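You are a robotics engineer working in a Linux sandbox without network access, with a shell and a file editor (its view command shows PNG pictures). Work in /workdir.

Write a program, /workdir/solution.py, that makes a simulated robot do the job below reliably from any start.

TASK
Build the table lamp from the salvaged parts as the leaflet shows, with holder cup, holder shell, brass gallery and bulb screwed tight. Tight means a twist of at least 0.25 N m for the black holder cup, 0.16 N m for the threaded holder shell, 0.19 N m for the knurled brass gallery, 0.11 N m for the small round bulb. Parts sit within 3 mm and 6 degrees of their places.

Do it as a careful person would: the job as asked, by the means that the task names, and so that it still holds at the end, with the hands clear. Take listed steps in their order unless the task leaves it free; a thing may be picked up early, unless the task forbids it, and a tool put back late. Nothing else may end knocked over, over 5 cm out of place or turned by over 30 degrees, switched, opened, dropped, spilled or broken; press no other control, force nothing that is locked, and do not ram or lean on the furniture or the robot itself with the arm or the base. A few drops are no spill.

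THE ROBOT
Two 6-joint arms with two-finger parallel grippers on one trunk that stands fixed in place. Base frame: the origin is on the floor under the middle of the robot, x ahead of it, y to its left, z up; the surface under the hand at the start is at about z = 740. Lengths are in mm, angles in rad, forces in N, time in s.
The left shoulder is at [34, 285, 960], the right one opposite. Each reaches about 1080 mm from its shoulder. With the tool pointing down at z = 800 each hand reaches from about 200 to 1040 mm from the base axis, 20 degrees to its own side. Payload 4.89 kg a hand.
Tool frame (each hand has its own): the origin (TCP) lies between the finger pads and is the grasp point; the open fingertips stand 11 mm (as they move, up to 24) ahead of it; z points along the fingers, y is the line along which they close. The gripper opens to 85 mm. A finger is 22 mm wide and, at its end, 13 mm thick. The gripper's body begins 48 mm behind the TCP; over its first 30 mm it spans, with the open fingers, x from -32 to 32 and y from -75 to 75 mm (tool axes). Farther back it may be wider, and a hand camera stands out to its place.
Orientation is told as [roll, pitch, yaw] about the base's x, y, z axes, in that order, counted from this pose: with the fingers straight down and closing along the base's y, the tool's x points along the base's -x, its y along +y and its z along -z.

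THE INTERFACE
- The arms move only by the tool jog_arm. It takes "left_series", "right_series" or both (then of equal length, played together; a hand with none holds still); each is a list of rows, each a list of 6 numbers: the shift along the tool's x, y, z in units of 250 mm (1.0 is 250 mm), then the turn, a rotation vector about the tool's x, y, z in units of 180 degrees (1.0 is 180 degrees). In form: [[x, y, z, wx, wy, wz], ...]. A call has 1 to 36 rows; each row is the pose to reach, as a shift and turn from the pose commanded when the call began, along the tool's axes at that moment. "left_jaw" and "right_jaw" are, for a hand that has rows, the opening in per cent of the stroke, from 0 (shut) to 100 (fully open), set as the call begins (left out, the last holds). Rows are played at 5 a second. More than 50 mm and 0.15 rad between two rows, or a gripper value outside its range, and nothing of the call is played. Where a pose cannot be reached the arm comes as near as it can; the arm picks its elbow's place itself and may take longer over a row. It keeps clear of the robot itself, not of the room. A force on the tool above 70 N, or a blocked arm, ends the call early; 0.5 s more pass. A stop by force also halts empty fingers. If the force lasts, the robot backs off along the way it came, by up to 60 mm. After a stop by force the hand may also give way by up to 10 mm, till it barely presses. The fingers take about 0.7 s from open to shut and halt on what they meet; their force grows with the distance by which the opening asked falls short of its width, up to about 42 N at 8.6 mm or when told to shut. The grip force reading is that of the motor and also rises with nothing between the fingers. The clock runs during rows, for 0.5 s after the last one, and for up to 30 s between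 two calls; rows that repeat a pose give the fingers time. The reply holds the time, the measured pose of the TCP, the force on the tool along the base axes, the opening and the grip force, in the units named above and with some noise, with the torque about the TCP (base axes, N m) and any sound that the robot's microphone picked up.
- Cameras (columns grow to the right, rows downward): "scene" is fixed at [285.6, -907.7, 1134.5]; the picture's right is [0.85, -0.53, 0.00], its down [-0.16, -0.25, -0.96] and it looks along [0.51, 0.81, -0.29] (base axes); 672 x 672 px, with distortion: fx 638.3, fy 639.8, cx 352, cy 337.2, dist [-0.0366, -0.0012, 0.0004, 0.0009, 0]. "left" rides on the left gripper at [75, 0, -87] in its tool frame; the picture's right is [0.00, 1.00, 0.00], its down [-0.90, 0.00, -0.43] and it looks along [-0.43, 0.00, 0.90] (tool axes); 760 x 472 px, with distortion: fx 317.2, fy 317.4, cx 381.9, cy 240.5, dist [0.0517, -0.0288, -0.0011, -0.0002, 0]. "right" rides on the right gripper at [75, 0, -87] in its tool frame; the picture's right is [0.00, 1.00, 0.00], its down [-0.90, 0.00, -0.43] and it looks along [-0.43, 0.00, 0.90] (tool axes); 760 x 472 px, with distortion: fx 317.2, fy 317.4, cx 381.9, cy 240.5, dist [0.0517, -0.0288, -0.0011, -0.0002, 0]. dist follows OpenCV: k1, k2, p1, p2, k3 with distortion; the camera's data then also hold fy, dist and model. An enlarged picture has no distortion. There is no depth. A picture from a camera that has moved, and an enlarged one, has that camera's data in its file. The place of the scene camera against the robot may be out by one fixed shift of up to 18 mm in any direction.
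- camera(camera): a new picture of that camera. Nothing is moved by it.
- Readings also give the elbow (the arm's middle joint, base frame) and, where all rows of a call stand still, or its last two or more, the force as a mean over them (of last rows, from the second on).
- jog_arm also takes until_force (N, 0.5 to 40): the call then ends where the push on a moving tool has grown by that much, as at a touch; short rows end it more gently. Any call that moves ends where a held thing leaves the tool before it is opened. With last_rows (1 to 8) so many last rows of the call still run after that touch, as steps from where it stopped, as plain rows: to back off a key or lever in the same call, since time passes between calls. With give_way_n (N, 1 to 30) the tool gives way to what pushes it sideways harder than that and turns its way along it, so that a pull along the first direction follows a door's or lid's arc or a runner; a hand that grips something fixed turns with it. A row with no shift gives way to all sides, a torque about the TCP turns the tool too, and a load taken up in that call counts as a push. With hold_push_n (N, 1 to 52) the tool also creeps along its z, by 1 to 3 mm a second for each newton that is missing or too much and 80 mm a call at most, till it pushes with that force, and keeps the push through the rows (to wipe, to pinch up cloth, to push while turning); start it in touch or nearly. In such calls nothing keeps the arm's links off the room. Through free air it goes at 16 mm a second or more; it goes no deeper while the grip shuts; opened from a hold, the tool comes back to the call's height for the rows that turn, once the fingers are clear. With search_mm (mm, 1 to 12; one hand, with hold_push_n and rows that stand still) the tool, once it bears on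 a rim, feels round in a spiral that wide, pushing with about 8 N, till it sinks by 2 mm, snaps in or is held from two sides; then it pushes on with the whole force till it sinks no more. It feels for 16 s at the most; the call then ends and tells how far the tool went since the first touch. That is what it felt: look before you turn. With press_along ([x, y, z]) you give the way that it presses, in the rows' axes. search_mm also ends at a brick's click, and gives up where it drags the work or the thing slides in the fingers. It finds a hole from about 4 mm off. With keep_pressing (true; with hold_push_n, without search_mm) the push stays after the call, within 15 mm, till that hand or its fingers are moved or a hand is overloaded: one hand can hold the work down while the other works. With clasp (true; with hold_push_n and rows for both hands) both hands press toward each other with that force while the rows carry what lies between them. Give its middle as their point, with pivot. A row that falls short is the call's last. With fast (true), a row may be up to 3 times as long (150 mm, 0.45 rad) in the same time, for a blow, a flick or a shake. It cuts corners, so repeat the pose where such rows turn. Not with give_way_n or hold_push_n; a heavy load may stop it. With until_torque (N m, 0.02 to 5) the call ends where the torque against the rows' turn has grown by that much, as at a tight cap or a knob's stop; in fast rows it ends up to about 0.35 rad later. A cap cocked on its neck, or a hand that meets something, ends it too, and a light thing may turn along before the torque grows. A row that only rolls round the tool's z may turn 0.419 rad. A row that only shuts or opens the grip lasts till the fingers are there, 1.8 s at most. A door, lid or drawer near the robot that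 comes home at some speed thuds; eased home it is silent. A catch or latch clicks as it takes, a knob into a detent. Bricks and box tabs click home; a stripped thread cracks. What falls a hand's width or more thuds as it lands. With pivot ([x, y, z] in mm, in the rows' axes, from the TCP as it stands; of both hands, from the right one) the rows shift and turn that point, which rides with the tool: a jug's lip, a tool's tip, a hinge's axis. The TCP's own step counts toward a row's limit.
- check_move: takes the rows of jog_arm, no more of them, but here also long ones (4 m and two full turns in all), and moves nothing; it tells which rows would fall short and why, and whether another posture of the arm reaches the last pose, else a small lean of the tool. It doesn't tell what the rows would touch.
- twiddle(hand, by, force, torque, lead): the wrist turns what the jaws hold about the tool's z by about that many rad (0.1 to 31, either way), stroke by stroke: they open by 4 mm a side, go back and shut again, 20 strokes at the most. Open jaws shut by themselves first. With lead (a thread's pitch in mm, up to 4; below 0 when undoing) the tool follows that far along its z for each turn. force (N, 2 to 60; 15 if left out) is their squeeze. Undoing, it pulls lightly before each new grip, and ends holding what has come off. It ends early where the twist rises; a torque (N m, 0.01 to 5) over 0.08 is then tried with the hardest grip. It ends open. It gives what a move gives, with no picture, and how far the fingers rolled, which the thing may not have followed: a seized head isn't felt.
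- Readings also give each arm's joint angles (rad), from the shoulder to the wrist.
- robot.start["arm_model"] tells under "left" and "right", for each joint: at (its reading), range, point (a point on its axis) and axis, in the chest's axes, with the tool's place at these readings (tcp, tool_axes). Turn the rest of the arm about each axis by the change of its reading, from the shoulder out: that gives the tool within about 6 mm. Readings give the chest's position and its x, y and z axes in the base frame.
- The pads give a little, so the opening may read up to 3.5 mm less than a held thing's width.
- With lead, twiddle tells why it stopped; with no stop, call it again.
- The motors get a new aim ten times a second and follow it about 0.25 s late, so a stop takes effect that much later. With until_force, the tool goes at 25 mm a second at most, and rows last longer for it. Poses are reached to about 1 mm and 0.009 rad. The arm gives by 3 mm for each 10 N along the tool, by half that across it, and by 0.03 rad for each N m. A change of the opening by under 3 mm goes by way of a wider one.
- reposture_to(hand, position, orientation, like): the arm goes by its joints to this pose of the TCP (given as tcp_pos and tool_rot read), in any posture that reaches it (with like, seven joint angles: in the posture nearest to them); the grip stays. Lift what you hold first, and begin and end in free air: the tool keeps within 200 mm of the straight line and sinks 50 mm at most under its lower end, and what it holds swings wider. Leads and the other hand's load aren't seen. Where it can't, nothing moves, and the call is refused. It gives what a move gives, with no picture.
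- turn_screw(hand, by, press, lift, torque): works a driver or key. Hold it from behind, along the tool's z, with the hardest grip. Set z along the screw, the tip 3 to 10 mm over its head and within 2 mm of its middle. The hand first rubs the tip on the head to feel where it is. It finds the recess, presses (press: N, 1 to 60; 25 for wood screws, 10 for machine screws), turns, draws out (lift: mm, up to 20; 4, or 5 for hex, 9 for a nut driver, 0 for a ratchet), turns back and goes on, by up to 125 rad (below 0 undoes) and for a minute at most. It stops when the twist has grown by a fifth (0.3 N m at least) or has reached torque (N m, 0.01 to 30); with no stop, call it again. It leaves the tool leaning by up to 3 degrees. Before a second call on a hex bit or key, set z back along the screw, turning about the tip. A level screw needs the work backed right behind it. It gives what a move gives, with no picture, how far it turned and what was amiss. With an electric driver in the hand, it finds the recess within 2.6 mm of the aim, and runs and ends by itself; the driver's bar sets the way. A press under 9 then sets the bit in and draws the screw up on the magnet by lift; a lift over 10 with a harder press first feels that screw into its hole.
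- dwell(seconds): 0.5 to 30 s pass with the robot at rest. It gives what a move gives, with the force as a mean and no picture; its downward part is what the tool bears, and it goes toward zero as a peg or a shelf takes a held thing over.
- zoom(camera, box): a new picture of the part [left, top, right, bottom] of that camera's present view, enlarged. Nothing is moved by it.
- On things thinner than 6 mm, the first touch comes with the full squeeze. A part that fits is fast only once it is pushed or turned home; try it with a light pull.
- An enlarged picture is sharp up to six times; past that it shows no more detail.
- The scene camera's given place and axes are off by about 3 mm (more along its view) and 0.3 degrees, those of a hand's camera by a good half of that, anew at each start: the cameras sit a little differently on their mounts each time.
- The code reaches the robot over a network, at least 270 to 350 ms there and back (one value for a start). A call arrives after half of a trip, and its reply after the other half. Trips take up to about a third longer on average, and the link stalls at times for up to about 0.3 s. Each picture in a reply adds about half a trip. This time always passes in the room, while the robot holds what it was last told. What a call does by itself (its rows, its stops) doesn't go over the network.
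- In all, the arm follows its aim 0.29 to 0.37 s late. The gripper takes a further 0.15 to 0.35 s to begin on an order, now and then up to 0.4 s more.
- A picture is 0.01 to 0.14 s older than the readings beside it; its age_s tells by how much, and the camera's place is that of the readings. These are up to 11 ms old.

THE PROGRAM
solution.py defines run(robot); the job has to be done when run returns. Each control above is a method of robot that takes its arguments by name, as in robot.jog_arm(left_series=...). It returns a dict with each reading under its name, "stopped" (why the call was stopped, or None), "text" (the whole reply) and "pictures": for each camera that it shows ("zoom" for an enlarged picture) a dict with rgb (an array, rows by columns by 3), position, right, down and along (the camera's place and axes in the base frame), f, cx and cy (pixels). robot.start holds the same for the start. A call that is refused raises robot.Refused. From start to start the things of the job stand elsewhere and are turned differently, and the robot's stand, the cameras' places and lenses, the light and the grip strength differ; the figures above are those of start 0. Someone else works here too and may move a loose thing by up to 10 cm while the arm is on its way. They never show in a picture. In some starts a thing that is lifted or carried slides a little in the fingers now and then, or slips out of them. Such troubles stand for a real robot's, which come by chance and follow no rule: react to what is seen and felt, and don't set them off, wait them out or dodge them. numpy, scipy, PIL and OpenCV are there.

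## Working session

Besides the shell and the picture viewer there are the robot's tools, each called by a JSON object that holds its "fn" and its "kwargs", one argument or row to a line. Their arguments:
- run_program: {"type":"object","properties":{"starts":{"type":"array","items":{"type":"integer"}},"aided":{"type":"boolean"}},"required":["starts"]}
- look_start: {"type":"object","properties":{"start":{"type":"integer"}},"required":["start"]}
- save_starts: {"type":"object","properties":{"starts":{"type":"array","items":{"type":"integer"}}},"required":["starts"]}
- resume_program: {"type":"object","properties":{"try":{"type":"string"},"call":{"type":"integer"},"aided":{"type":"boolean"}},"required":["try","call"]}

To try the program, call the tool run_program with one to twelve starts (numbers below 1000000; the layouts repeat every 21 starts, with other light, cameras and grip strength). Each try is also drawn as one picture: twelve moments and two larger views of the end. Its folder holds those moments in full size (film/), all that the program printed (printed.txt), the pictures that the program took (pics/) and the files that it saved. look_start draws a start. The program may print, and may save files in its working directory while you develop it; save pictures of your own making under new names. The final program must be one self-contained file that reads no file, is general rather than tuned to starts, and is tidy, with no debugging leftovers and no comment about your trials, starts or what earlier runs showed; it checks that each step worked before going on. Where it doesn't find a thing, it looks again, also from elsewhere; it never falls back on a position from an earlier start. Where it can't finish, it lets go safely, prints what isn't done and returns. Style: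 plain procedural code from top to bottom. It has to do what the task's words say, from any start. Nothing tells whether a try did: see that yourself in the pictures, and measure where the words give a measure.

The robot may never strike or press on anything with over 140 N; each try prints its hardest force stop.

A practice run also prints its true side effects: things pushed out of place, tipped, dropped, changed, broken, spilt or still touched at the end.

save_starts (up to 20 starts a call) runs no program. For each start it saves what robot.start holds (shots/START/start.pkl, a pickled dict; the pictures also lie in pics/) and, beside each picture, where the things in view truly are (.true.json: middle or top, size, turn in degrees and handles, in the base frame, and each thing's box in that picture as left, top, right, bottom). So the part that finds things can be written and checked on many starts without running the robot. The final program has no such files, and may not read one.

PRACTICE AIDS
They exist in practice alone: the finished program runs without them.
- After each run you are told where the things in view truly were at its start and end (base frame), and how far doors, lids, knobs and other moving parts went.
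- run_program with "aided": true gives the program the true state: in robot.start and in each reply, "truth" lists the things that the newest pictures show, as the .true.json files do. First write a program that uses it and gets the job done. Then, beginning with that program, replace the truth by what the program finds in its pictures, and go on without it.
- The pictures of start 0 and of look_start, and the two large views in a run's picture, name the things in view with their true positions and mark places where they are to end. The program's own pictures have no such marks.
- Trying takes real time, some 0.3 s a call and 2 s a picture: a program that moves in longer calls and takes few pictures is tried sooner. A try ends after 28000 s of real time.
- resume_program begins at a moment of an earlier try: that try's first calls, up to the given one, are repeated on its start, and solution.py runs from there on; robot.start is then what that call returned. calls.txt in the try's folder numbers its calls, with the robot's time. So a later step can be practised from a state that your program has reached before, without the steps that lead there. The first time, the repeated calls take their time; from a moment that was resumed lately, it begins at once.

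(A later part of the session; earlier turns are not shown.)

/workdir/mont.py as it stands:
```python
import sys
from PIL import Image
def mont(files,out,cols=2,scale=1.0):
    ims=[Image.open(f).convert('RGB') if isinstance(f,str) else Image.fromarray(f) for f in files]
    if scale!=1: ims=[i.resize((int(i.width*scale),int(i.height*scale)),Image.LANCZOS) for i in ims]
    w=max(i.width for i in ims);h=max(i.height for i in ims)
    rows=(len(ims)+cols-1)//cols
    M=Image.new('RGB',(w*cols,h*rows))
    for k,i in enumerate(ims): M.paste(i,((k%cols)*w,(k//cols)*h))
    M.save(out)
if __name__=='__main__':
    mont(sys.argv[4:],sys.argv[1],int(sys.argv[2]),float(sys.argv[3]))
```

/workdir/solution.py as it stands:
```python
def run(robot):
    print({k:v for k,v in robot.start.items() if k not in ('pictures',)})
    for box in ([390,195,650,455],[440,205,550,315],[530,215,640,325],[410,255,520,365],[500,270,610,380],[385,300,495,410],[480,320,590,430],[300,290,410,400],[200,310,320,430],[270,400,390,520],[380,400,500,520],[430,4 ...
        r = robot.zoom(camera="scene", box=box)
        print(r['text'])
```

```bash
cd /workdir; python3 mont.py /tmp/a.png 3 0.8 shots/{1,2,3,4,5,6}/pics/000_scene.png; cat > truth.py <<'EOF'
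import json,glob,pickle,sys
def truth(s):
    d={}
    for f in glob.glob(f'/workdir/shots/{s}/pics/*.true.json'):
        for t in json.load(open(f))['things']: d[t['name']]=t
    return d
if __name__=='__main__':
  for s in range(21):
    try: st=pickle.load(open(f'shots/{s}/start.pkl','rb'))
    except Exception as e: continue
    d=truth(s)
    print(s,len(d),st['left_tcp_pos'],st['right_tcp_pos'],st['chest position'],st['pictures']['scene']['position'])
    print('   ',' '.join(f"{k.split()[-1]}:{int(v['centre'][0])},{int(v['centre'][1])},{int(v['foot_top_z'][0])}/{int(v['size'][0])}x{int(v['size'][2])}" + (f" T{v['tilt']}" if v['tilt'] else '') for k,v in sorted(d.items())))
EOF
python3 truth.py
```

```text
0 13 [526.1, 193.3, 1063.7] [581.5, -265.3, 1039.6] [-0.1, -0.1, 959.9] [ 285.6 -907.7 1134.5]
    cup:778,-278,740/41x29 cup:749,319,740/54x12 sleeve:651,-177,740/22x14 insulator:726,192,740/52x28 base:823,-72,740/130x152 shade:701,-484,740/58x80 ball:618,-41,740/39x28 gallery:904,-454,740/58x17 insert:816,-354,740/30x26 bulb:711,-22,740/45x72 shell:854,147,740/46x38 barrel:665,-306,740/39x24 disc:725,-197,740/40x14
1 15 [574.6, 209.9, 1033.5] [689.3, -341.6, 1034.6] [0.0, -0.1, 960.2] [ 132.4  396.5 1175. ]
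    cup:876,-246,740/41x29 cup:791,65,740/54x12 sleeve:873,129,740/22x14 insulator:684,-36,740/52x28 base:838,-111,740/130x152 shade:681,-481,740/58x80 ball:693,126,740/39x28 gallery:687,-367,740/58x17 leaflet:1078,-248,740/420x265 insert:635,-257,740/30x26 bulb:827,194,740/45x72 shell:662,59,740/46x38 barrel:665,-163,740/39x24 disc:785,-298,740/40x14 stand:880,40,740/56x22
2 13 [546.7, 124.0, 1029.8] [653.8, -381.0, 1064.0] [-0.1, 0.1, 960.0] [  312.7 -1257.9  1345.5]
    cup:737,-285,740/41x29 cup:602,-87,740/54x12 sleeve:710,-172,740/22x14 insulator:828,136,740/52x28 base:840,-153,740/130x152 shade:630,-261,740/58x80 ball:688,-36,740/39x28 gallery:742,-547,740/58x17 insert:660,-403,740/30x26 bulb:719,42,740/45x72 shell:707,196,740/46x38 barrel:844,-507,740/39x24 disc:857,-417,740/40x14
3 14 [669.7, 245.3, 1042.1] [662.1, -412.3, 1071.7] [-0.0, 0.1, 960.1] [ 138.5 -743.1 1224.7]
    cup:591,-124,740/41x29 cup:762,83,740/54x12 sleeve:609,-25,740/22x14 insulator:889,197,740/52x28 base:718,-187,740/130x152 shade:663,-382,740/58x80 ball:876,-158,740/39x28 gallery:790,-365,740/58x17 insert:757,-449,740/30x26 bulb:716,-22,740/45x72 shell:737,196,740/46x38 barrel:767,-518,740/39x24 disc:860,-278,740/40x14 stand:880,-10,740/56x22
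4 13 [524.3, 285.1, 1085.3] [660.3, -314.8, 1006.6] [0.0, 0.1, 959.9] [ -93.8 -908.5 1205.7]
    cup:742,-272,740/41x29 cup:791,132,740/54x12 sleeve:689,224,740/22x14 insulator:859,3,740/52x28 base:731,-30,740/130x152 shade:833,-168,740/58x80 ball:610,-105,740/39x28 gallery:864,-357,740/58x17 insert:848,-250,740/30x26 bulb:824,262,740/45x72 shell:663,380,740/46x38 barrel:682,107,740/39x24 disc:775,-408,740/40x14
5 14 [584.5, 378.0, 993.0] [554.9, -80.3, 984.6] [0.1, 0.2, 960.1] [ 592.2 -799.2 1111.1]
    cup:916,-78,740/41x29 cup:851,322,740/54x12 sleeve:692,324,740/22x14 insulator:634,414,740/52x28 base:854,57,740/130x152 shade:709,-308,740/58x80 ball:738,71,740/39x28 gallery:818,-93,740/58x17 insert:597,-18,740/30x26 bulb:693,253,740/45x72 shell:675,146,740/46x38 barrel:841,-173,740/39x24 disc:667,-149,740/40x14 stand:880,190,740/56x22
6 14 [601.8, 186.3, 1004.1] [502.3, -248.8, 1037.8] [0.0, -0.1, 960.1] [ 305.5 -843.5 1074.6]
    cup:758,-196,740/41x29 cup:694,335,740/54x12 sleeve:916,-92,740/22x14 insulator:707,220,740/52x28 base:728,-23,740/130x152 shade:852,-243,740/58x80 ball:994,-60,740/39x28 gallery:888,-373,740/58x17 insert:721,-486,740/30x26 bulb:863,54,740/45x72 shell:806,157,740/46x38 barrel:710,-373,740/39x24 disc:662,-190,740/40x14 stand:930,90,740/56x22
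7 13 [526.0, 356.5, 1016.4] [586.8, -149.2, 1000.4] [-0.1, 0.1, 960.0] [ 797.2  897.7 1174. ]
    cup:793,-308,740/41x29 cup:749,244,740/54x12 sleeve:729,-43,740/22x14 insulator:892,435,740/52x28 base:856,96,740/130x152 shade:928,-85,740/58x80 ball:1025,-69,740/39x28 gallery:790,-177,740/58x17 insert:861,-229,740/30x26 bulb:927,258,740/45x72 shell:735,363,740/46x38 barrel:704,-227,740/39x24 disc:1024,24,740/40x14
8 13 [575.5, 351.5, 1080.3] [594.4, -220.3, 995.6] [0.1, 0.0, 960.1] [ 469.2 1112.3 1287. ]
    cup:882,-88,740/41x29 cup:735,292,740/54x12 sleeve:938,23,740/22x14 insulator:923,282,740/52x28 base:761,-30,740/130x152 shade:790,-181,740/58x80 ball:650,-4,740/39x28 gallery:639,-398,740/58x17 insert:618,-243,740/30x26 bulb:944,186,740/45x72 shell:783,97,740/46x38 barrel:704,-155,740/39x24 disc:616,85,740/40x14
9 13 [544.1, 406.1, 1028.8] [543.9, -134.7, 1062.1] [-0.1, 0.2, 960.2] [ 213.8 1516.8 1428. ]
    cup:866,88,740/41x29 cup:847,1,740/54x12 sleeve:657,-30,740/22x14 insulator:696,317,740/52x28 base:695,155,740/130x152 shade:611,-172,740/58x80 ball:567,106,740/39x28 gallery:760,-137,740/58x17 insert:565,-6,740/30x26 bulb:605,276,740/45x72 shell:800,436,740/46x38 barrel:713,-237,740/39x24 disc:684,-351,740/40x14
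10 13 [523.6, 310.3, 998.7] [584.6, -229.7, 1090.4] [0.3, -0.1, 959.8] [ 273.9 -575.8 1195.5]
    cup:914,-86,740/41x29 cup:652,117,740/54x12 sleeve:888,314,740/22x14 insulator:835,185,740/52x28 base:823,47,740/130x152 shade:890,-278,740/58x80 ball:739,245,740/39x28 gallery:695,-19,740/58x17 insert:718,-245,740/30x26 bulb:966,92,740/45x72 shell:680,355,740/46x38 barrel:680,-168,740/39x24 disc:807,-301,740/40x14
11 14 [668.2, 253.0, 1020.3] [648.4, -309.0, 1021.3] [0.1, -0.2, 959.9] [  72.9  491.9 1081.9]
    cup:858,-249,740/41x29 cup:649,241,740/54x12 sleeve:608,43,740/22x14 insulator:710,125,740/52x28 base:795,-39,740/130x152 shade:761,-392,740/58x80 ball:631,143,740/39x28 gallery:717,-268,740/58x17 insert:633,-231,740/30x26 bulb:885,193,740/45x72 shell:763,266,740/46x38 barrel:679,-383,740/39x24 disc:664,-154,740/40x14 stand:880,90,740/56x22
12 14 [660.7, 245.3, 1074.2] [524.1, -198.5, 1015.7] [0.0, -0.3, 960.0] [ 157.4 -833.7 1069.1]
    cup:698,-3,740/41x29 cup:974,221,740/54x12 sleeve:813,132,740/22x14 insulator:710,343,740/52x28 base:750,-246,740/130x152 shade:879,-30,740/58x80 ball:739,99,740/39x28 gallery:698,-392,740/58x17 insert:916,-196,740/30x26 bulb:725,-86,740/45x72 shell:804,226,740/46x38 barrel:896,-503,740/39x24 disc:938,-370,740/40x14 stand:930,90,740/56x22
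13 14 [535.7, 165.5, 1074.9] [596.0, -256.0, 1045.4] [0.0, -0.1, 960.0] [ 166.8  629.9 1131.9]
    cup:619,-303,740/41x29 cup:578,-194,740/54x12 sleeve:604,47,740/22x14 insulator:824,-62,740/52x28 base:692,-70,740/130x152 shade:737,-229,740/58x80 ball:751,147,740/39x28 gallery:672,-435,740/58x17 insert:653,-174,740/30x26 bulb:823,197,740/45x72 shell:793,319,740/46x38 barrel:896,-204,740/39x24 disc:627,107,740/40x14 stand:830,90,740/56x22
14 13 [682.6, 413.2, 1054.6] [720.1, -290.3, 1002.7] [-0.1, 0.0, 959.7] [ 426.6  821.2 1107.1]
    cup:642,-98,740/41x29 cup:703,227,740/54x12 sleeve:756,82,740/22x14 insulator:607,28,740/52x28 base:757,-26,740/130x152 shade:898,-134,740/58x80 ball:819,312,740/39x28 gallery:688,-246,740/58x17 insert:637,-396,740/30x26 bulb:739,341,740/45x72 shell:623,174,740/46x38 barrel:777,-193,740/39x24 disc:909,2,740/40x14
15 13 [546.2, 369.3, 1005.6] [628.4, -225.9, 1056.6] [0.0, -0.1, 960.0] [ 478.8  882.8 1058.9]
    cup:835,-38,740/41x29 cup:771,132,740/54x12 sleeve:872,210,740/22x14 insulator:694,357,740/52x28 base:721,-15,740/130x152 shade:919,-265,740/58x80 ball:852,81,740/39x28 gallery:808,-341,740/58x17 insert:721,-266,740/30x26 bulb:858,153,740/45x72 shell:734,220,740/46x38 barrel:939,-145,740/39x24 disc:909,-55,740/40x14
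16 13 [605.2, 324.0, 1063.5] [637.3, -210.8, 1027.2] [0.1, -0.0, 960.0] [ 165.6  545.1 1089.3]
    cup:738,-65,740/41x29 cup:871,288,740/54x12 sleeve:931,223,740/22x14 insulator:746,68,740/52x28 base:881,-97,740/130x152 shade:854,-537,740/58x80 ball:808,181,740/39x28 gallery:970,-256,740/58x17 insert:1091,-368,740/30x26 bulb:982,134,740/45x72 shell:733,253,740/46x38 barrel:795,-427,740/39x24 disc:791,-310,740/40x14
17 14 [634.6, 287.1, 1006.1] [590.0, -309.4, 1030.9] [0.2, 0.1, 959.9] [ 193.8 -640.1 1232.7]
    cup:924,-218,740/41x29 cup:711,278,740/54x12 sleeve:804,154,740/22x14 insulator:776,4,740/52x28 base:766,-179,740/130x152 shade:869,-342,740/58x80 ball:678,97,740/39x28 gallery:740,-433,740/58x17 insert:727,-311,740/30x26 bulb:937,68,740/45x72 shell:864,338,740/46x38 barrel:664,-388,740/39x24 disc:1037,-355,740/40x14 stand:895,51,740/56x22
18 13 [537.0, 160.9, 1077.6] [567.4, -305.4, 1081.6] [-0.1, -0.0, 960.0] [ 353.4  638.7 1076.6]
    cup:716,-303,740/41x29 cup:741,38,740/54x12 sleeve:838,10,740/22x14 insulator:834,162,740/52x28 base:795,-144,740/130x152 shade:966,-426,740/58x80 ball:888,4,740/39x28 gallery:868,-417,740/58x17 insert:741,-510,740/30x26 bulb:1029,-107,740/45x72 shell:780,278,740/46x38 barrel:839,-299,740/39x24 disc:781,-445,740/40x14
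19 14 [595.0, 176.9, 988.6] [513.9, -223.7, 998.3] [-0.1, -0.1, 959.9] [ 233.7  484.3 1224.8]
    cup:864,-265,740/41x29 cup:674,-245,740/54x12 sleeve:991,140,740/22x14 insulator:870,-68,740/52x28 base:696,-45,740/130x152 shade:885,-174,740/58x80 ball:805,71,740/39x28 gallery:780,-335,740/58x17 insert:737,-173,740/30x26 bulb:701,71,740/45x72 shell:862,228,740/46x38 barrel:947,-57,740/39x24 disc:749,-462,740/40x14 stand:930,90,740/56x22
20 14 [558.5, 244.4, 1012.4] [521.7, -205.1, 1082.4] [0.0, 0.0, 960.1] [ 144.  -764.9 1091.1]
    cup:589,-199,740/41x29 cup:589,44,740/54x12 sleeve:573,230,740/22x14 insulator:747,153,740/52x28 base:702,-142,740/130x152 shade:872,-132,740/58x80 ball:867,-50,740/39x28 gallery:866,-335,740/58x17 insert:845,-260,740/30x26 bulb:778,-26,740/45x72 shell:801,246,740/46x38 barrel:751,-331,740/39x24 disc:671,50,740/40x14 stand:830,90,740/56x22
```

View /tmp/a.png

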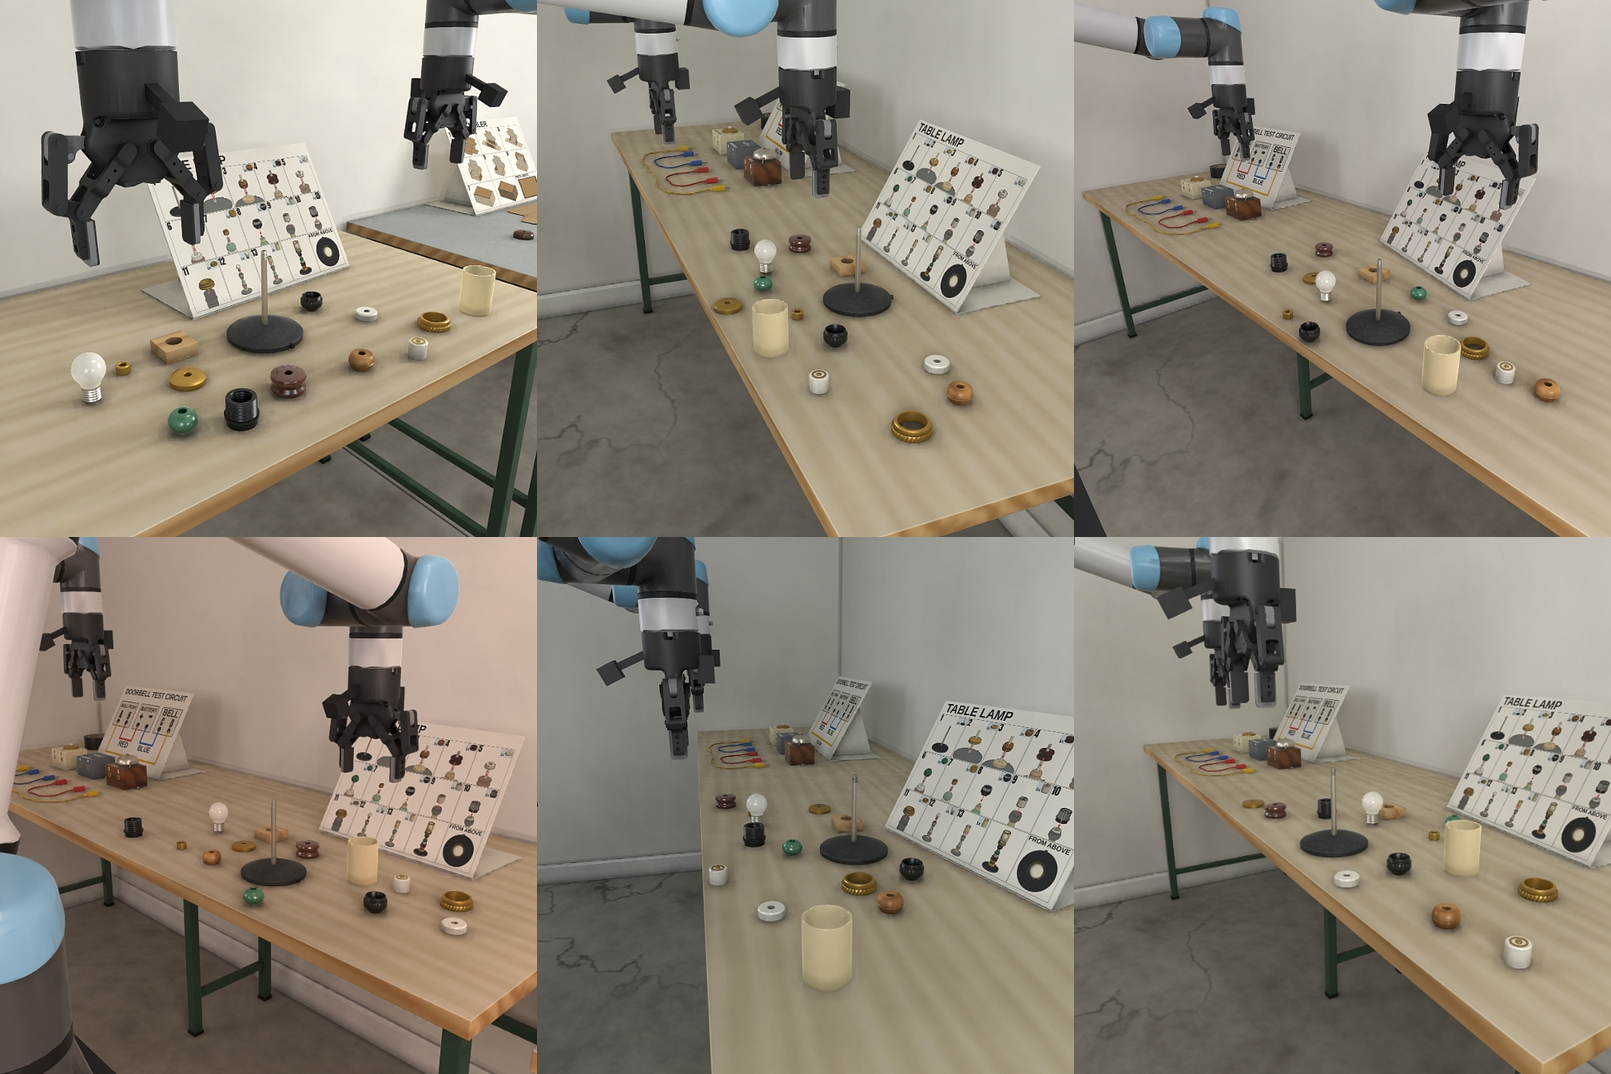

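```bash
cd /workdir; python3 mont.py /tmp/a.png 4 0.65 shots/{7,8,9,10,11,12,13,14,15,16,17,18}/pics/000_scene.png; python3 mont.py /tmp/b.png 2 1 shots/{16,7,9}/pics/000_{right,left}.png; python3 - <<'EOF'
import json
from truth import truth
for s in range(21):
    d=truth(s)
    print(s,[(k,v['centre'],v['size'],v['yaw']) for k,v in d.items() if 'leaf' in k or 'stand' in k])
EOF
```

```text
0 []
1 [('lamp leaflet', [1078.0, -248.0, 873.0], [420.0, 193.0, 265.0], -86.0), ('wooden bulb stand', [880.0, 40.0, 751.0], [56.0, 56.0, 22.0], -90.0)]
2 []
3 [('wooden bulb stand', [880.0, -10.0, 751.0], [56.0, 56.0, 22.0], -90.0)]
4 []
5 [('wooden bulb stand', [880.0, 190.0, 751.0], [56.0, 56.0, 22.0], -90.0)]
6 [('wooden bulb stand', [930.0, 90.0, 751.0], [56.0, 56.0, 22.0], -90.0)]
7 []
8 []
9 []
10 []
11 [('wooden bulb stand', [880.0, 90.0, 751.0], [56.0, 56.0, 22.0], -90.0)]
12 [('wooden bulb stand', [930.0, 90.0, 751.0], [56.0, 56.0, 22.0], -90.0)]
13 [('wooden bulb stand', [830.0, 90.0, 751.0], [56.0, 56.0, 22.0], -90.0)]
14 []
15 []
16 []
17 [('wooden bulb stand', [895.0, 51.0, 751.0], [56.0, 56.0, 22.0], -65.0)]
18 []
19 [('wooden bulb stand', [930.0, 90.0, 751.0], [56.0, 56.0, 22.0], -90.0)]
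20 [('wooden bulb stand', [830.0, 90.0, 751.0], [56.0, 56.0, 22.0], -90.0)]
```

View /tmp/a.png

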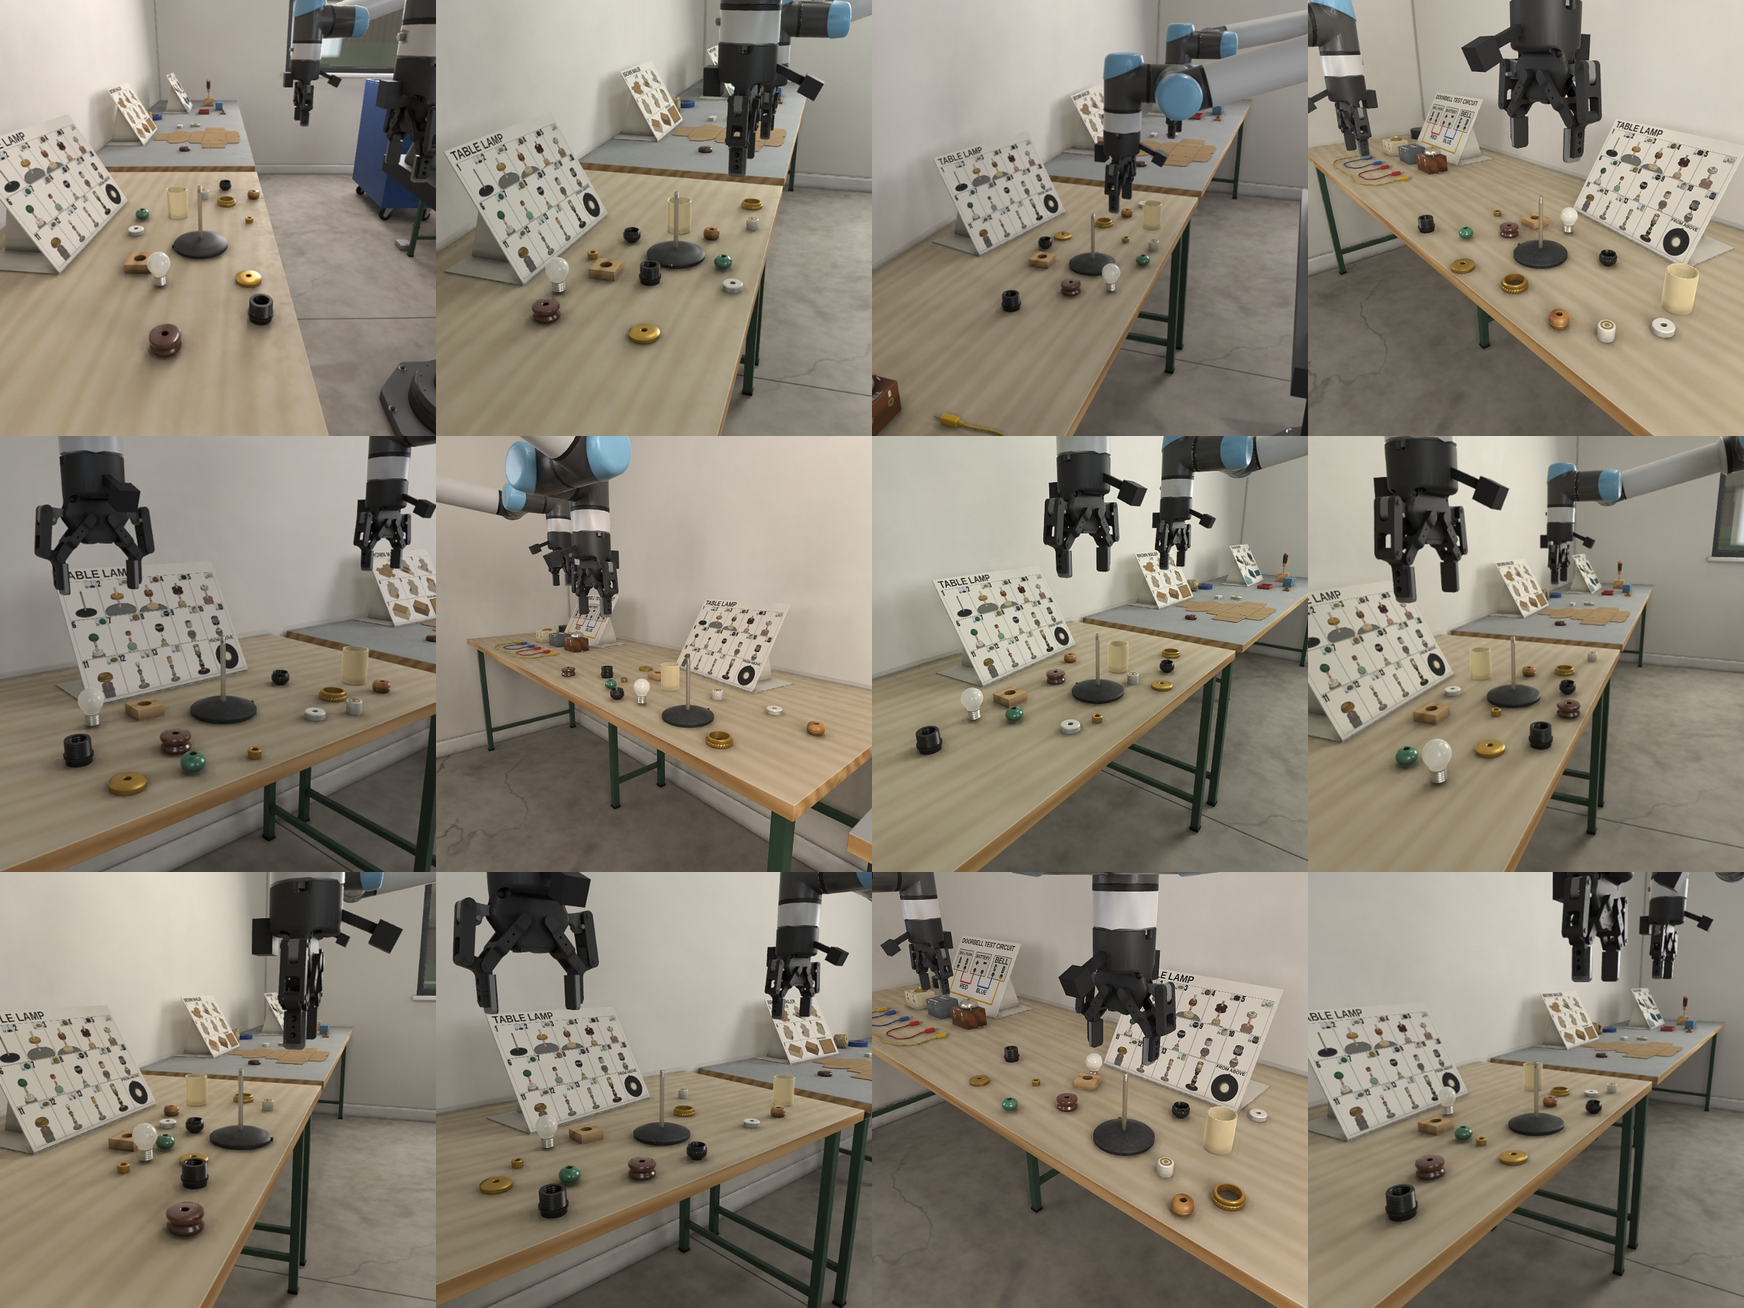

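View /tmp/b.png

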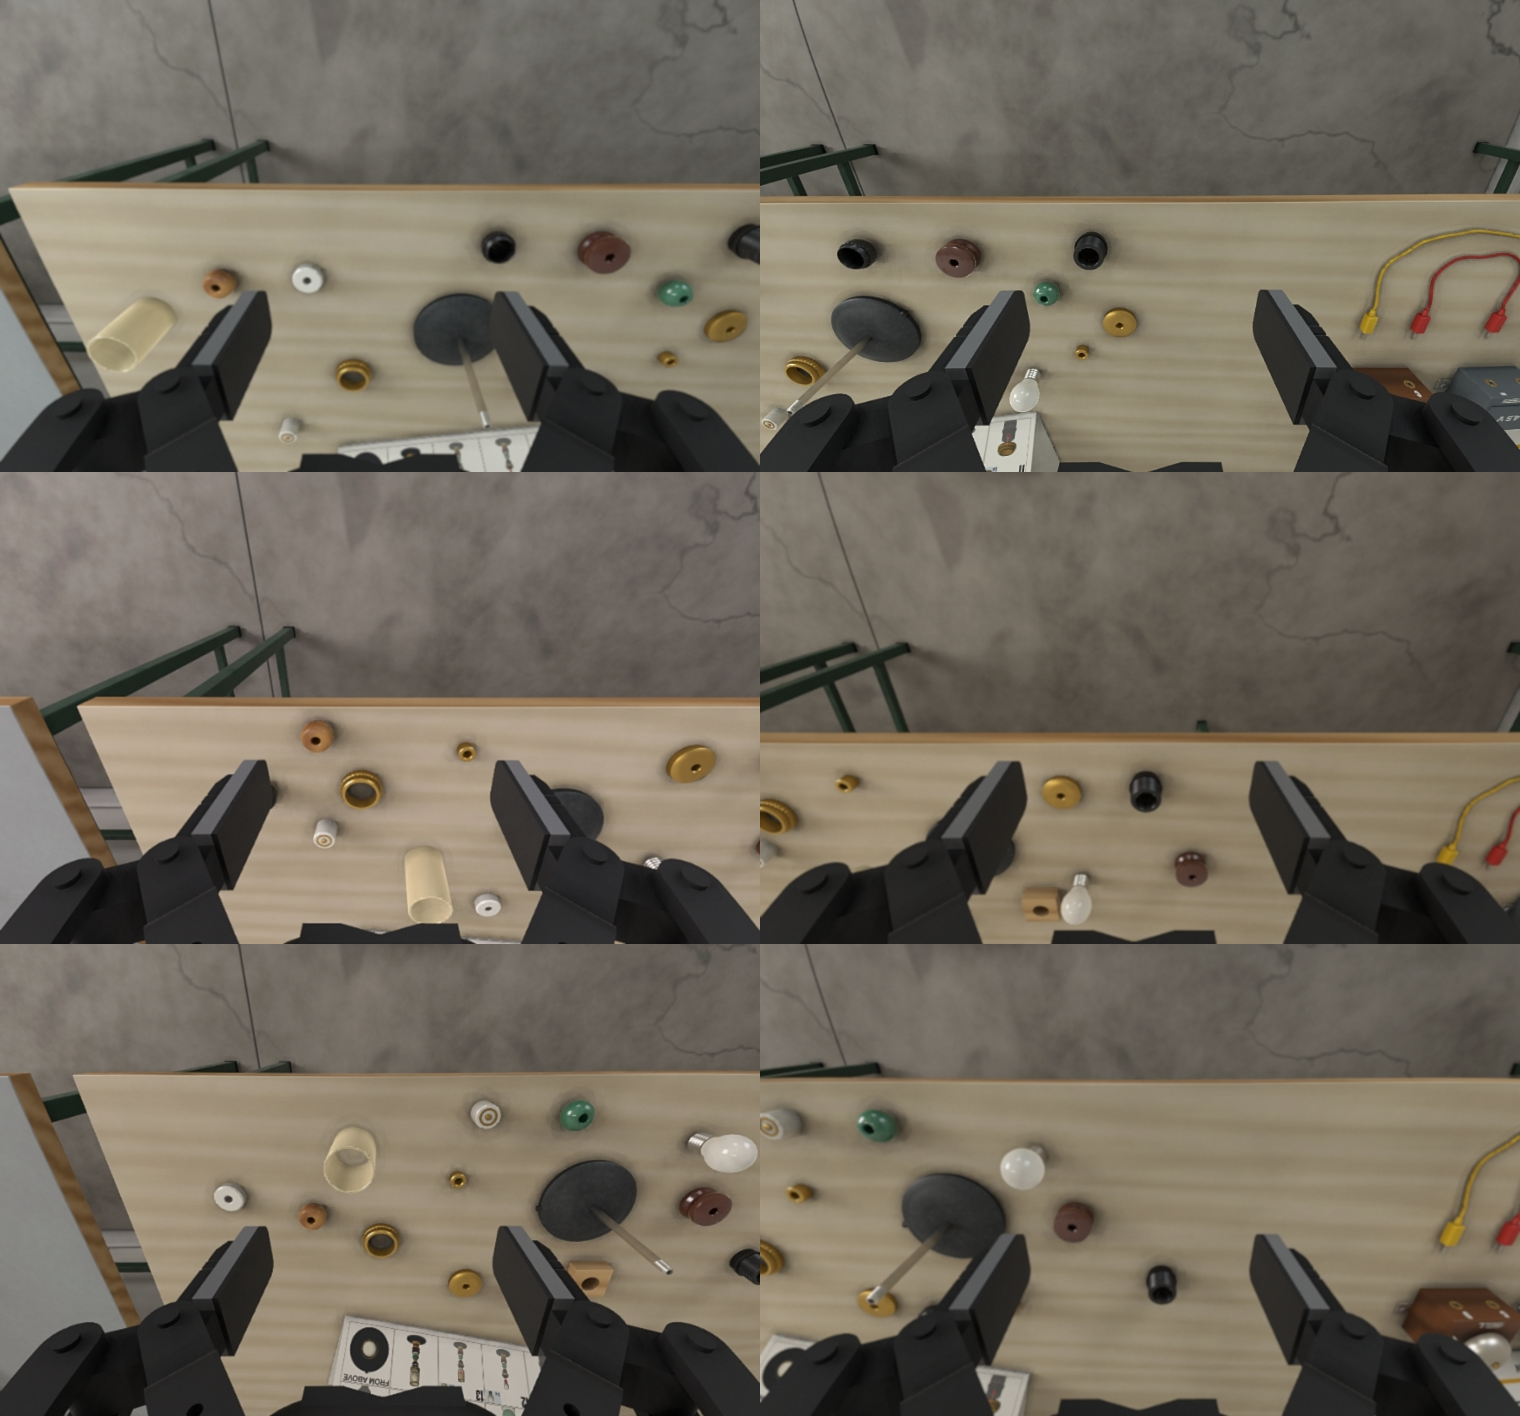

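```bash
mkdir -p /workdir/dev; cd /workdir; cat > dev/lib0.py <<'EOF'
import time, pickle
import numpy as np, cv2
from scipy.spatial.transform import Rotation as Rot
np.set_printoptions(precision=2, suppress=True, linewidth=200)
R0 = np.diag([-1., 1., -1.])
S = {}
def note(r):
    for k, v in r.items():
        if k != 'pictures': S[k] = v
    return r
def pose(h):
    return np.array(S[h+'_tcp_pos']), Rot.from_euler('xyz', S[h+'_tool_rot']).as_matrix() @ R0
CMD = {}
def sync(h): CMD[h] = pose(h)
def begin(robot):
    S['robot'] = robot
    note(robot.start); sync('left'); sync('right')
def ori(az, tilt):
    """az: yaw in deg; tilt>0: fingers lean toward the camera's side (camera on top)"""
    return Rot.from_euler('z', az, degrees=True).as_matrix() @ R0 @ Rot.from_euler('y', tilt, degrees=True).as_matrix()
def rows_to(h, p, R, step=40, turn=0.13):
    p0, Rc = CMD[h]
    d = Rc.T @ (np.array(p) - p0); w = Rot.from_matrix(Rc.T @ R).as_rotvec()
    n = int(max(1, np.ceil(np.linalg.norm(d)/step), np.ceil(np.linalg.norm(w)/turn)))
    return [list(d*k/n/250) + list(w*k/n/np.pi) for k in range(1, n+1)]
def move(h, p=None, R=None, step=40, turn=0.13, jaw=None, hold=0, **kw):
    robot = S['robot']
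    p = CMD[h][0] if p is None else np.array(p, float); R = CMD[h][1] if R is None else R
    while True:
        rows = rows_to(h, p, R, step, turn)
        rows += [rows[-1]]*hold
        part = rows[:36]
        a = {h+'_series': [[float(x) for x in r] for r in part]}
        if jaw is not None: a[h+'_jaw'] = float(jaw)
        r = note(robot.jog_arm(**a, **kw))
        if r['stopped'] or 'hold_push_n' in kw or 'give_way_n' in kw:
            sync(h); return r
        p0, Rc = CMD[h]; l = np.array(part[-1])
        CMD[h] = (p0 + Rc @ l[:3]*250, Rc @ Rot.from_rotvec(l[3:]*np.pi).as_matrix())
        if len(rows) <= 36: return r
def show(h, tag=''):
    p, R = pose(h); pc, Rc = CMD[h]
    print(tag, 't', S['time_s'], 'p', p, 'err', p-pc, 'rot err', Rot.from_matrix(R @ Rc.T).as_rotvec()*1000, 'F', S[h+'_force'], 'T', S[h+'_torque'], 'gap', S[h+'_finger_gap'], 'gf', S[h+'_gripper_force'], 'stop', S['stopped'])
def thing(name):
    for t in S.get('truth', []):
        if name in t['name']: return t
EOF
cat > dev/e1.py <<'EOF'
def run(robot):
    begin(robot)
    t=time.time()
    r = move('right', [700,-300,950], ori(0,0)); print(r['text'], list(r.keys()), list(r['pictures'].keys()), time.time()-t); show('right')
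    t=time.time()
    r = move('right', hold=3); show('right'); print(time.time()-t)
    r = note(robot.dwell(seconds=1)); show('right'); print(r['text'])
    for p in ([665,-306,850],[665,-306,830],[665,-306,850],[667,-306,850],[667,-305,850],[667,-305.5,850]):
        r = move('right', p, ori(0,0)); show('right')
        r = note(robot.dwell(seconds=1)); show('right')
    t=time.time()
    r = robot.camera(camera='right'); print(r.keys(), r['text'], time.time()-t, {k:v for k,v in r['pictures']['right'].items() if k!='rgb'})
    r = robot.zoom(camera='right', box=[300,200,460,360]); print(r.keys(), r['pictures']['zoom']['rgb'].shape,{k:v for k,v in r['pictures']['zoom'].items() if k!='rgb'})
    print(robot.check_move(right_series=rows_to('right',[1000,-300,800],ori(0,0),400)))
    r = move('right', [665,-306,950], ori(0,0))
    for az in (45,90,135,170):
        r = move('right', None, ori(az,0)); show('right'); print(S['right_joint angles'])
    r = move('right', None, ori(135,45)); show('right'); print(S['right_joint angles'])
    robot.camera(camera='scene'); robot.camera(camera='right')
    for j in (60,40,20,0):
        r = move('right', jaw=j); show('right')
    robot.camera(camera='right')
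EOF
cat dev/lib0.py dev/e1.py > solution.py
```

```text
(no output)
```

{"fn": "run_program", "kwargs": {
  "starts": [0],
  "aided": true
}}

```text
start 0: the program ran to its end; ended at 47 s after 31 calls; force stops 0; side effects: none; picture: runs/004_start0/film.png
truly, at the start (base frame, mm): cast iron lamp base middle [823.0, -72.0, 816.0], turned -95.0 degrees; brass foot cup middle [749.0, 319.0, 746.0], turned 39.0 degrees; turned oak barrel middle [665.0, -306.0, 752.0], turned 100.0 degrees; brown reel insulator middle [726.0, 192.0, 754.0], turned -59.0 degrees; white porcelain disc middle [725.0, -197.0, 747.0], turned -7.0 degrees; green glazed ball middle [618.0, -41.0, 754.0], turned 66.0 degrees; brass neck sleeve middle [651.0, -177.0, 747.0], turned -59.0 degrees; porcelain holder insert middle [816.0, -354.0, 753.0], turned -23.0 degrees; cream glass shade middle [701.0, -484.0, 780.0], turned -121.0 degrees; black holder cup middle [778.0, -278.0, 754.0], turned 74.0 degrees; threaded holder shell middle [854.0, 147.0, 759.0], turned -60.0 degrees; knurled brass gallery middle [904.0, -454.0, 748.0], turned 14.0 degrees; small round bulb middle [711.0, -22.0, 776.0], turned 88.0 degrees
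truly, at the end (base frame, mm): cast iron lamp base middle [823.0, -72.0, 816.0], turned -95.0 degrees; brass foot cup middle [749.0, 319.0, 746.0], turned 39.0 degrees; turned oak barrel middle [665.0, -306.0, 752.0], turned 100.0 degrees; brown reel insulator middle [726.0, 192.0, 754.0], turned -59.0 degrees; white porcelain disc middle [725.0, -197.0, 747.0], turned -7.0 degrees; green glazed ball middle [618.0, -41.0, 754.0], turned 66.0 degrees; brass neck sleeve middle [651.0, -177.0, 747.0], turned -59.0 degrees; porcelain holder insert middle [816.0, -354.0, 753.0], turned -23.0 degrees; cream glass shade middle [701.0, -484.0, 780.0], turned -121.0 degrees; black holder cup middle [778.0, -278.0, 754.0], turned 74.0 degrees; threaded holder shell middle [854.0, 147.0, 759.0], turned -60.0 degrees; knurled brass gallery middle [904.0, -454.0, 748.0], turned 14.0 degrees; small round bulb middle [711.0, -22.0, 776.0], turned 88.0 degrees; lamp leaflet middle [1056.0, -160.0, 873.0], turned -94.0 degrees
40.0, 820.0]}, {'name': 'black holder cup', 'centre': [778.0, -278.0, 754.0], 'size': [41.0, 41.0, 29.0], 'yaw': 74.0, 'tilt': 0, 'foot_top_z': [740.0, 769.0]}, {'name': 'threaded holder shell', 'centre': [854.0, 147.0, 759.0], 'size': [46.0, 46.0, 38.0], 'yaw': -60.0, 'tilt': 0, 'foot_top_z': [740.0, 778.0]}, {'name': 'knurled brass gallery', 'centre': [904.0, -454.0, 748.0], 'size': [58.0, 58.0, 17.0], 'yaw': 14.0, 'tilt': 0, 'foot_top_z': [740.0, 757.0]}, {'name': 'small round bulb', 'centre': [711.0, -22.0, 776.0], 'size': [45.0, 45.0, 72.0], 'yaw': 88.0, 'tilt': 0, 'foot_top_z': [740.0, 812.0]}, {'name': 'lamp leaflet', 'centre': [1056.0, -160.0, 873.0], 'size': [420.0, 193.0, 265.0], 'yaw': -94.0, 'tilt': 0, 'foot_top_z': [740.0, 1005.0]}, {'name': 'wooden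 bulb stand', 'centre': [880.0, 40.0, 751.0], 'size': [56.0, 56.0, 22.0], 'yaw': -90.0, 'tilt': 0, 'foot_top_z': [740.0, 762.0]}], 'pictures': {}}
 t 29.6 p [ 665.2 -305.3  950.3] err [0.2 0.7 0.3] rot err [ 0.   0.  -1.4] F [0.0, 0.0, -0.4] T [0.04, 0.0, 0.02] gap 85.0 gf 0.1 stop None
[-0.031, 0.351, 0.0, 1.658, 2.009, 1.571, -0.817]
 t 32.0 p [ 665.7 -306.6  950.2] err [ 0.7 -0.6  0.2] rot err [-0.   2.   0.2] F [-0.6, 0.1, 0.1] T [0.0, -0.01, 0.01] gap 85.0 gf 0.0 stop None
[-0.035, 0.353, 0.0, 1.656, 2.007, 1.571, -1.606]
 t 34.4 p [ 665.8 -305.4  949.7] err [ 0.8  0.6 -0.3] rot err [-1.41  1.42 -1.19] F [-0.2, 0.6, -0.3] T [-0.02, 0.02, -0.01] gap 85.0 gf 0.0 stop None
[-0.031, 0.354, 0.0, 1.655, 2.007, 1.573, -2.386]
 t 36.4 p [ 664.3 -305.6  949.5] err [-0.7  0.4 -0.5] rot err [-3.59  2.66  1.94] F [-0.4, 0.3, -0.1] T [-0.02, -0.02, 0.01] gap 85.0 gf 0.0 stop None
[-0.031, 0.351, 0.0, 1.662, 2.011, 1.574, -3.0]
 t 39.0 p [ 663.9 -305.5  950.5] err [-1.1  0.5  0.5] rot err [ 2.78 -2.23 -1.66] F [0.8, 0.2, 0.4] T [-0.01, 0.01, -0.02] gap 85.0 gf 0.1 stop None
[0.201, 0.384, 0.0, 1.986, 2.875, 2.201, -2.32]
 t 41.9 p [ 663.9 -305.4  950.3] err [-1.1  0.6  0.3] rot err [ 0.57 -1.43 -1.78] F [-1.1, 0.2, -0.5] T [0.02, 0.05, -0.02] gap 50.9 gf 0.1 stop None
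 t 43.5 p [ 663.9 -305.4  950.3] err [-1.1  0.6  0.3] rot err [ 0.57 -1.43 -1.78] F [0.1, 0.0, -0.5] T [-0.02, 0.01, -0.02] gap 33.8 gf 0.1 stop None
 t 45.1 p [ 663.9 -305.4  950.3] err [-1.1  0.6  0.3] rot err [ 0.57 -1.43 -1.78] F [-0.5, 0.3, 0.8] T [-0.02, 0.01, 0.0] gap 17.2 gf 0.0 stop None
 t 46.7 p [ 663.9 -305.4  950.3] err [-1.1  0.6  0.3] rot err [ 0.57 -1.43 -1.78] F [-0.3, 0.3, 0.5] T [-0.03, -0.01, 0.01] gap 0.0 gf 31.4 stop None
```

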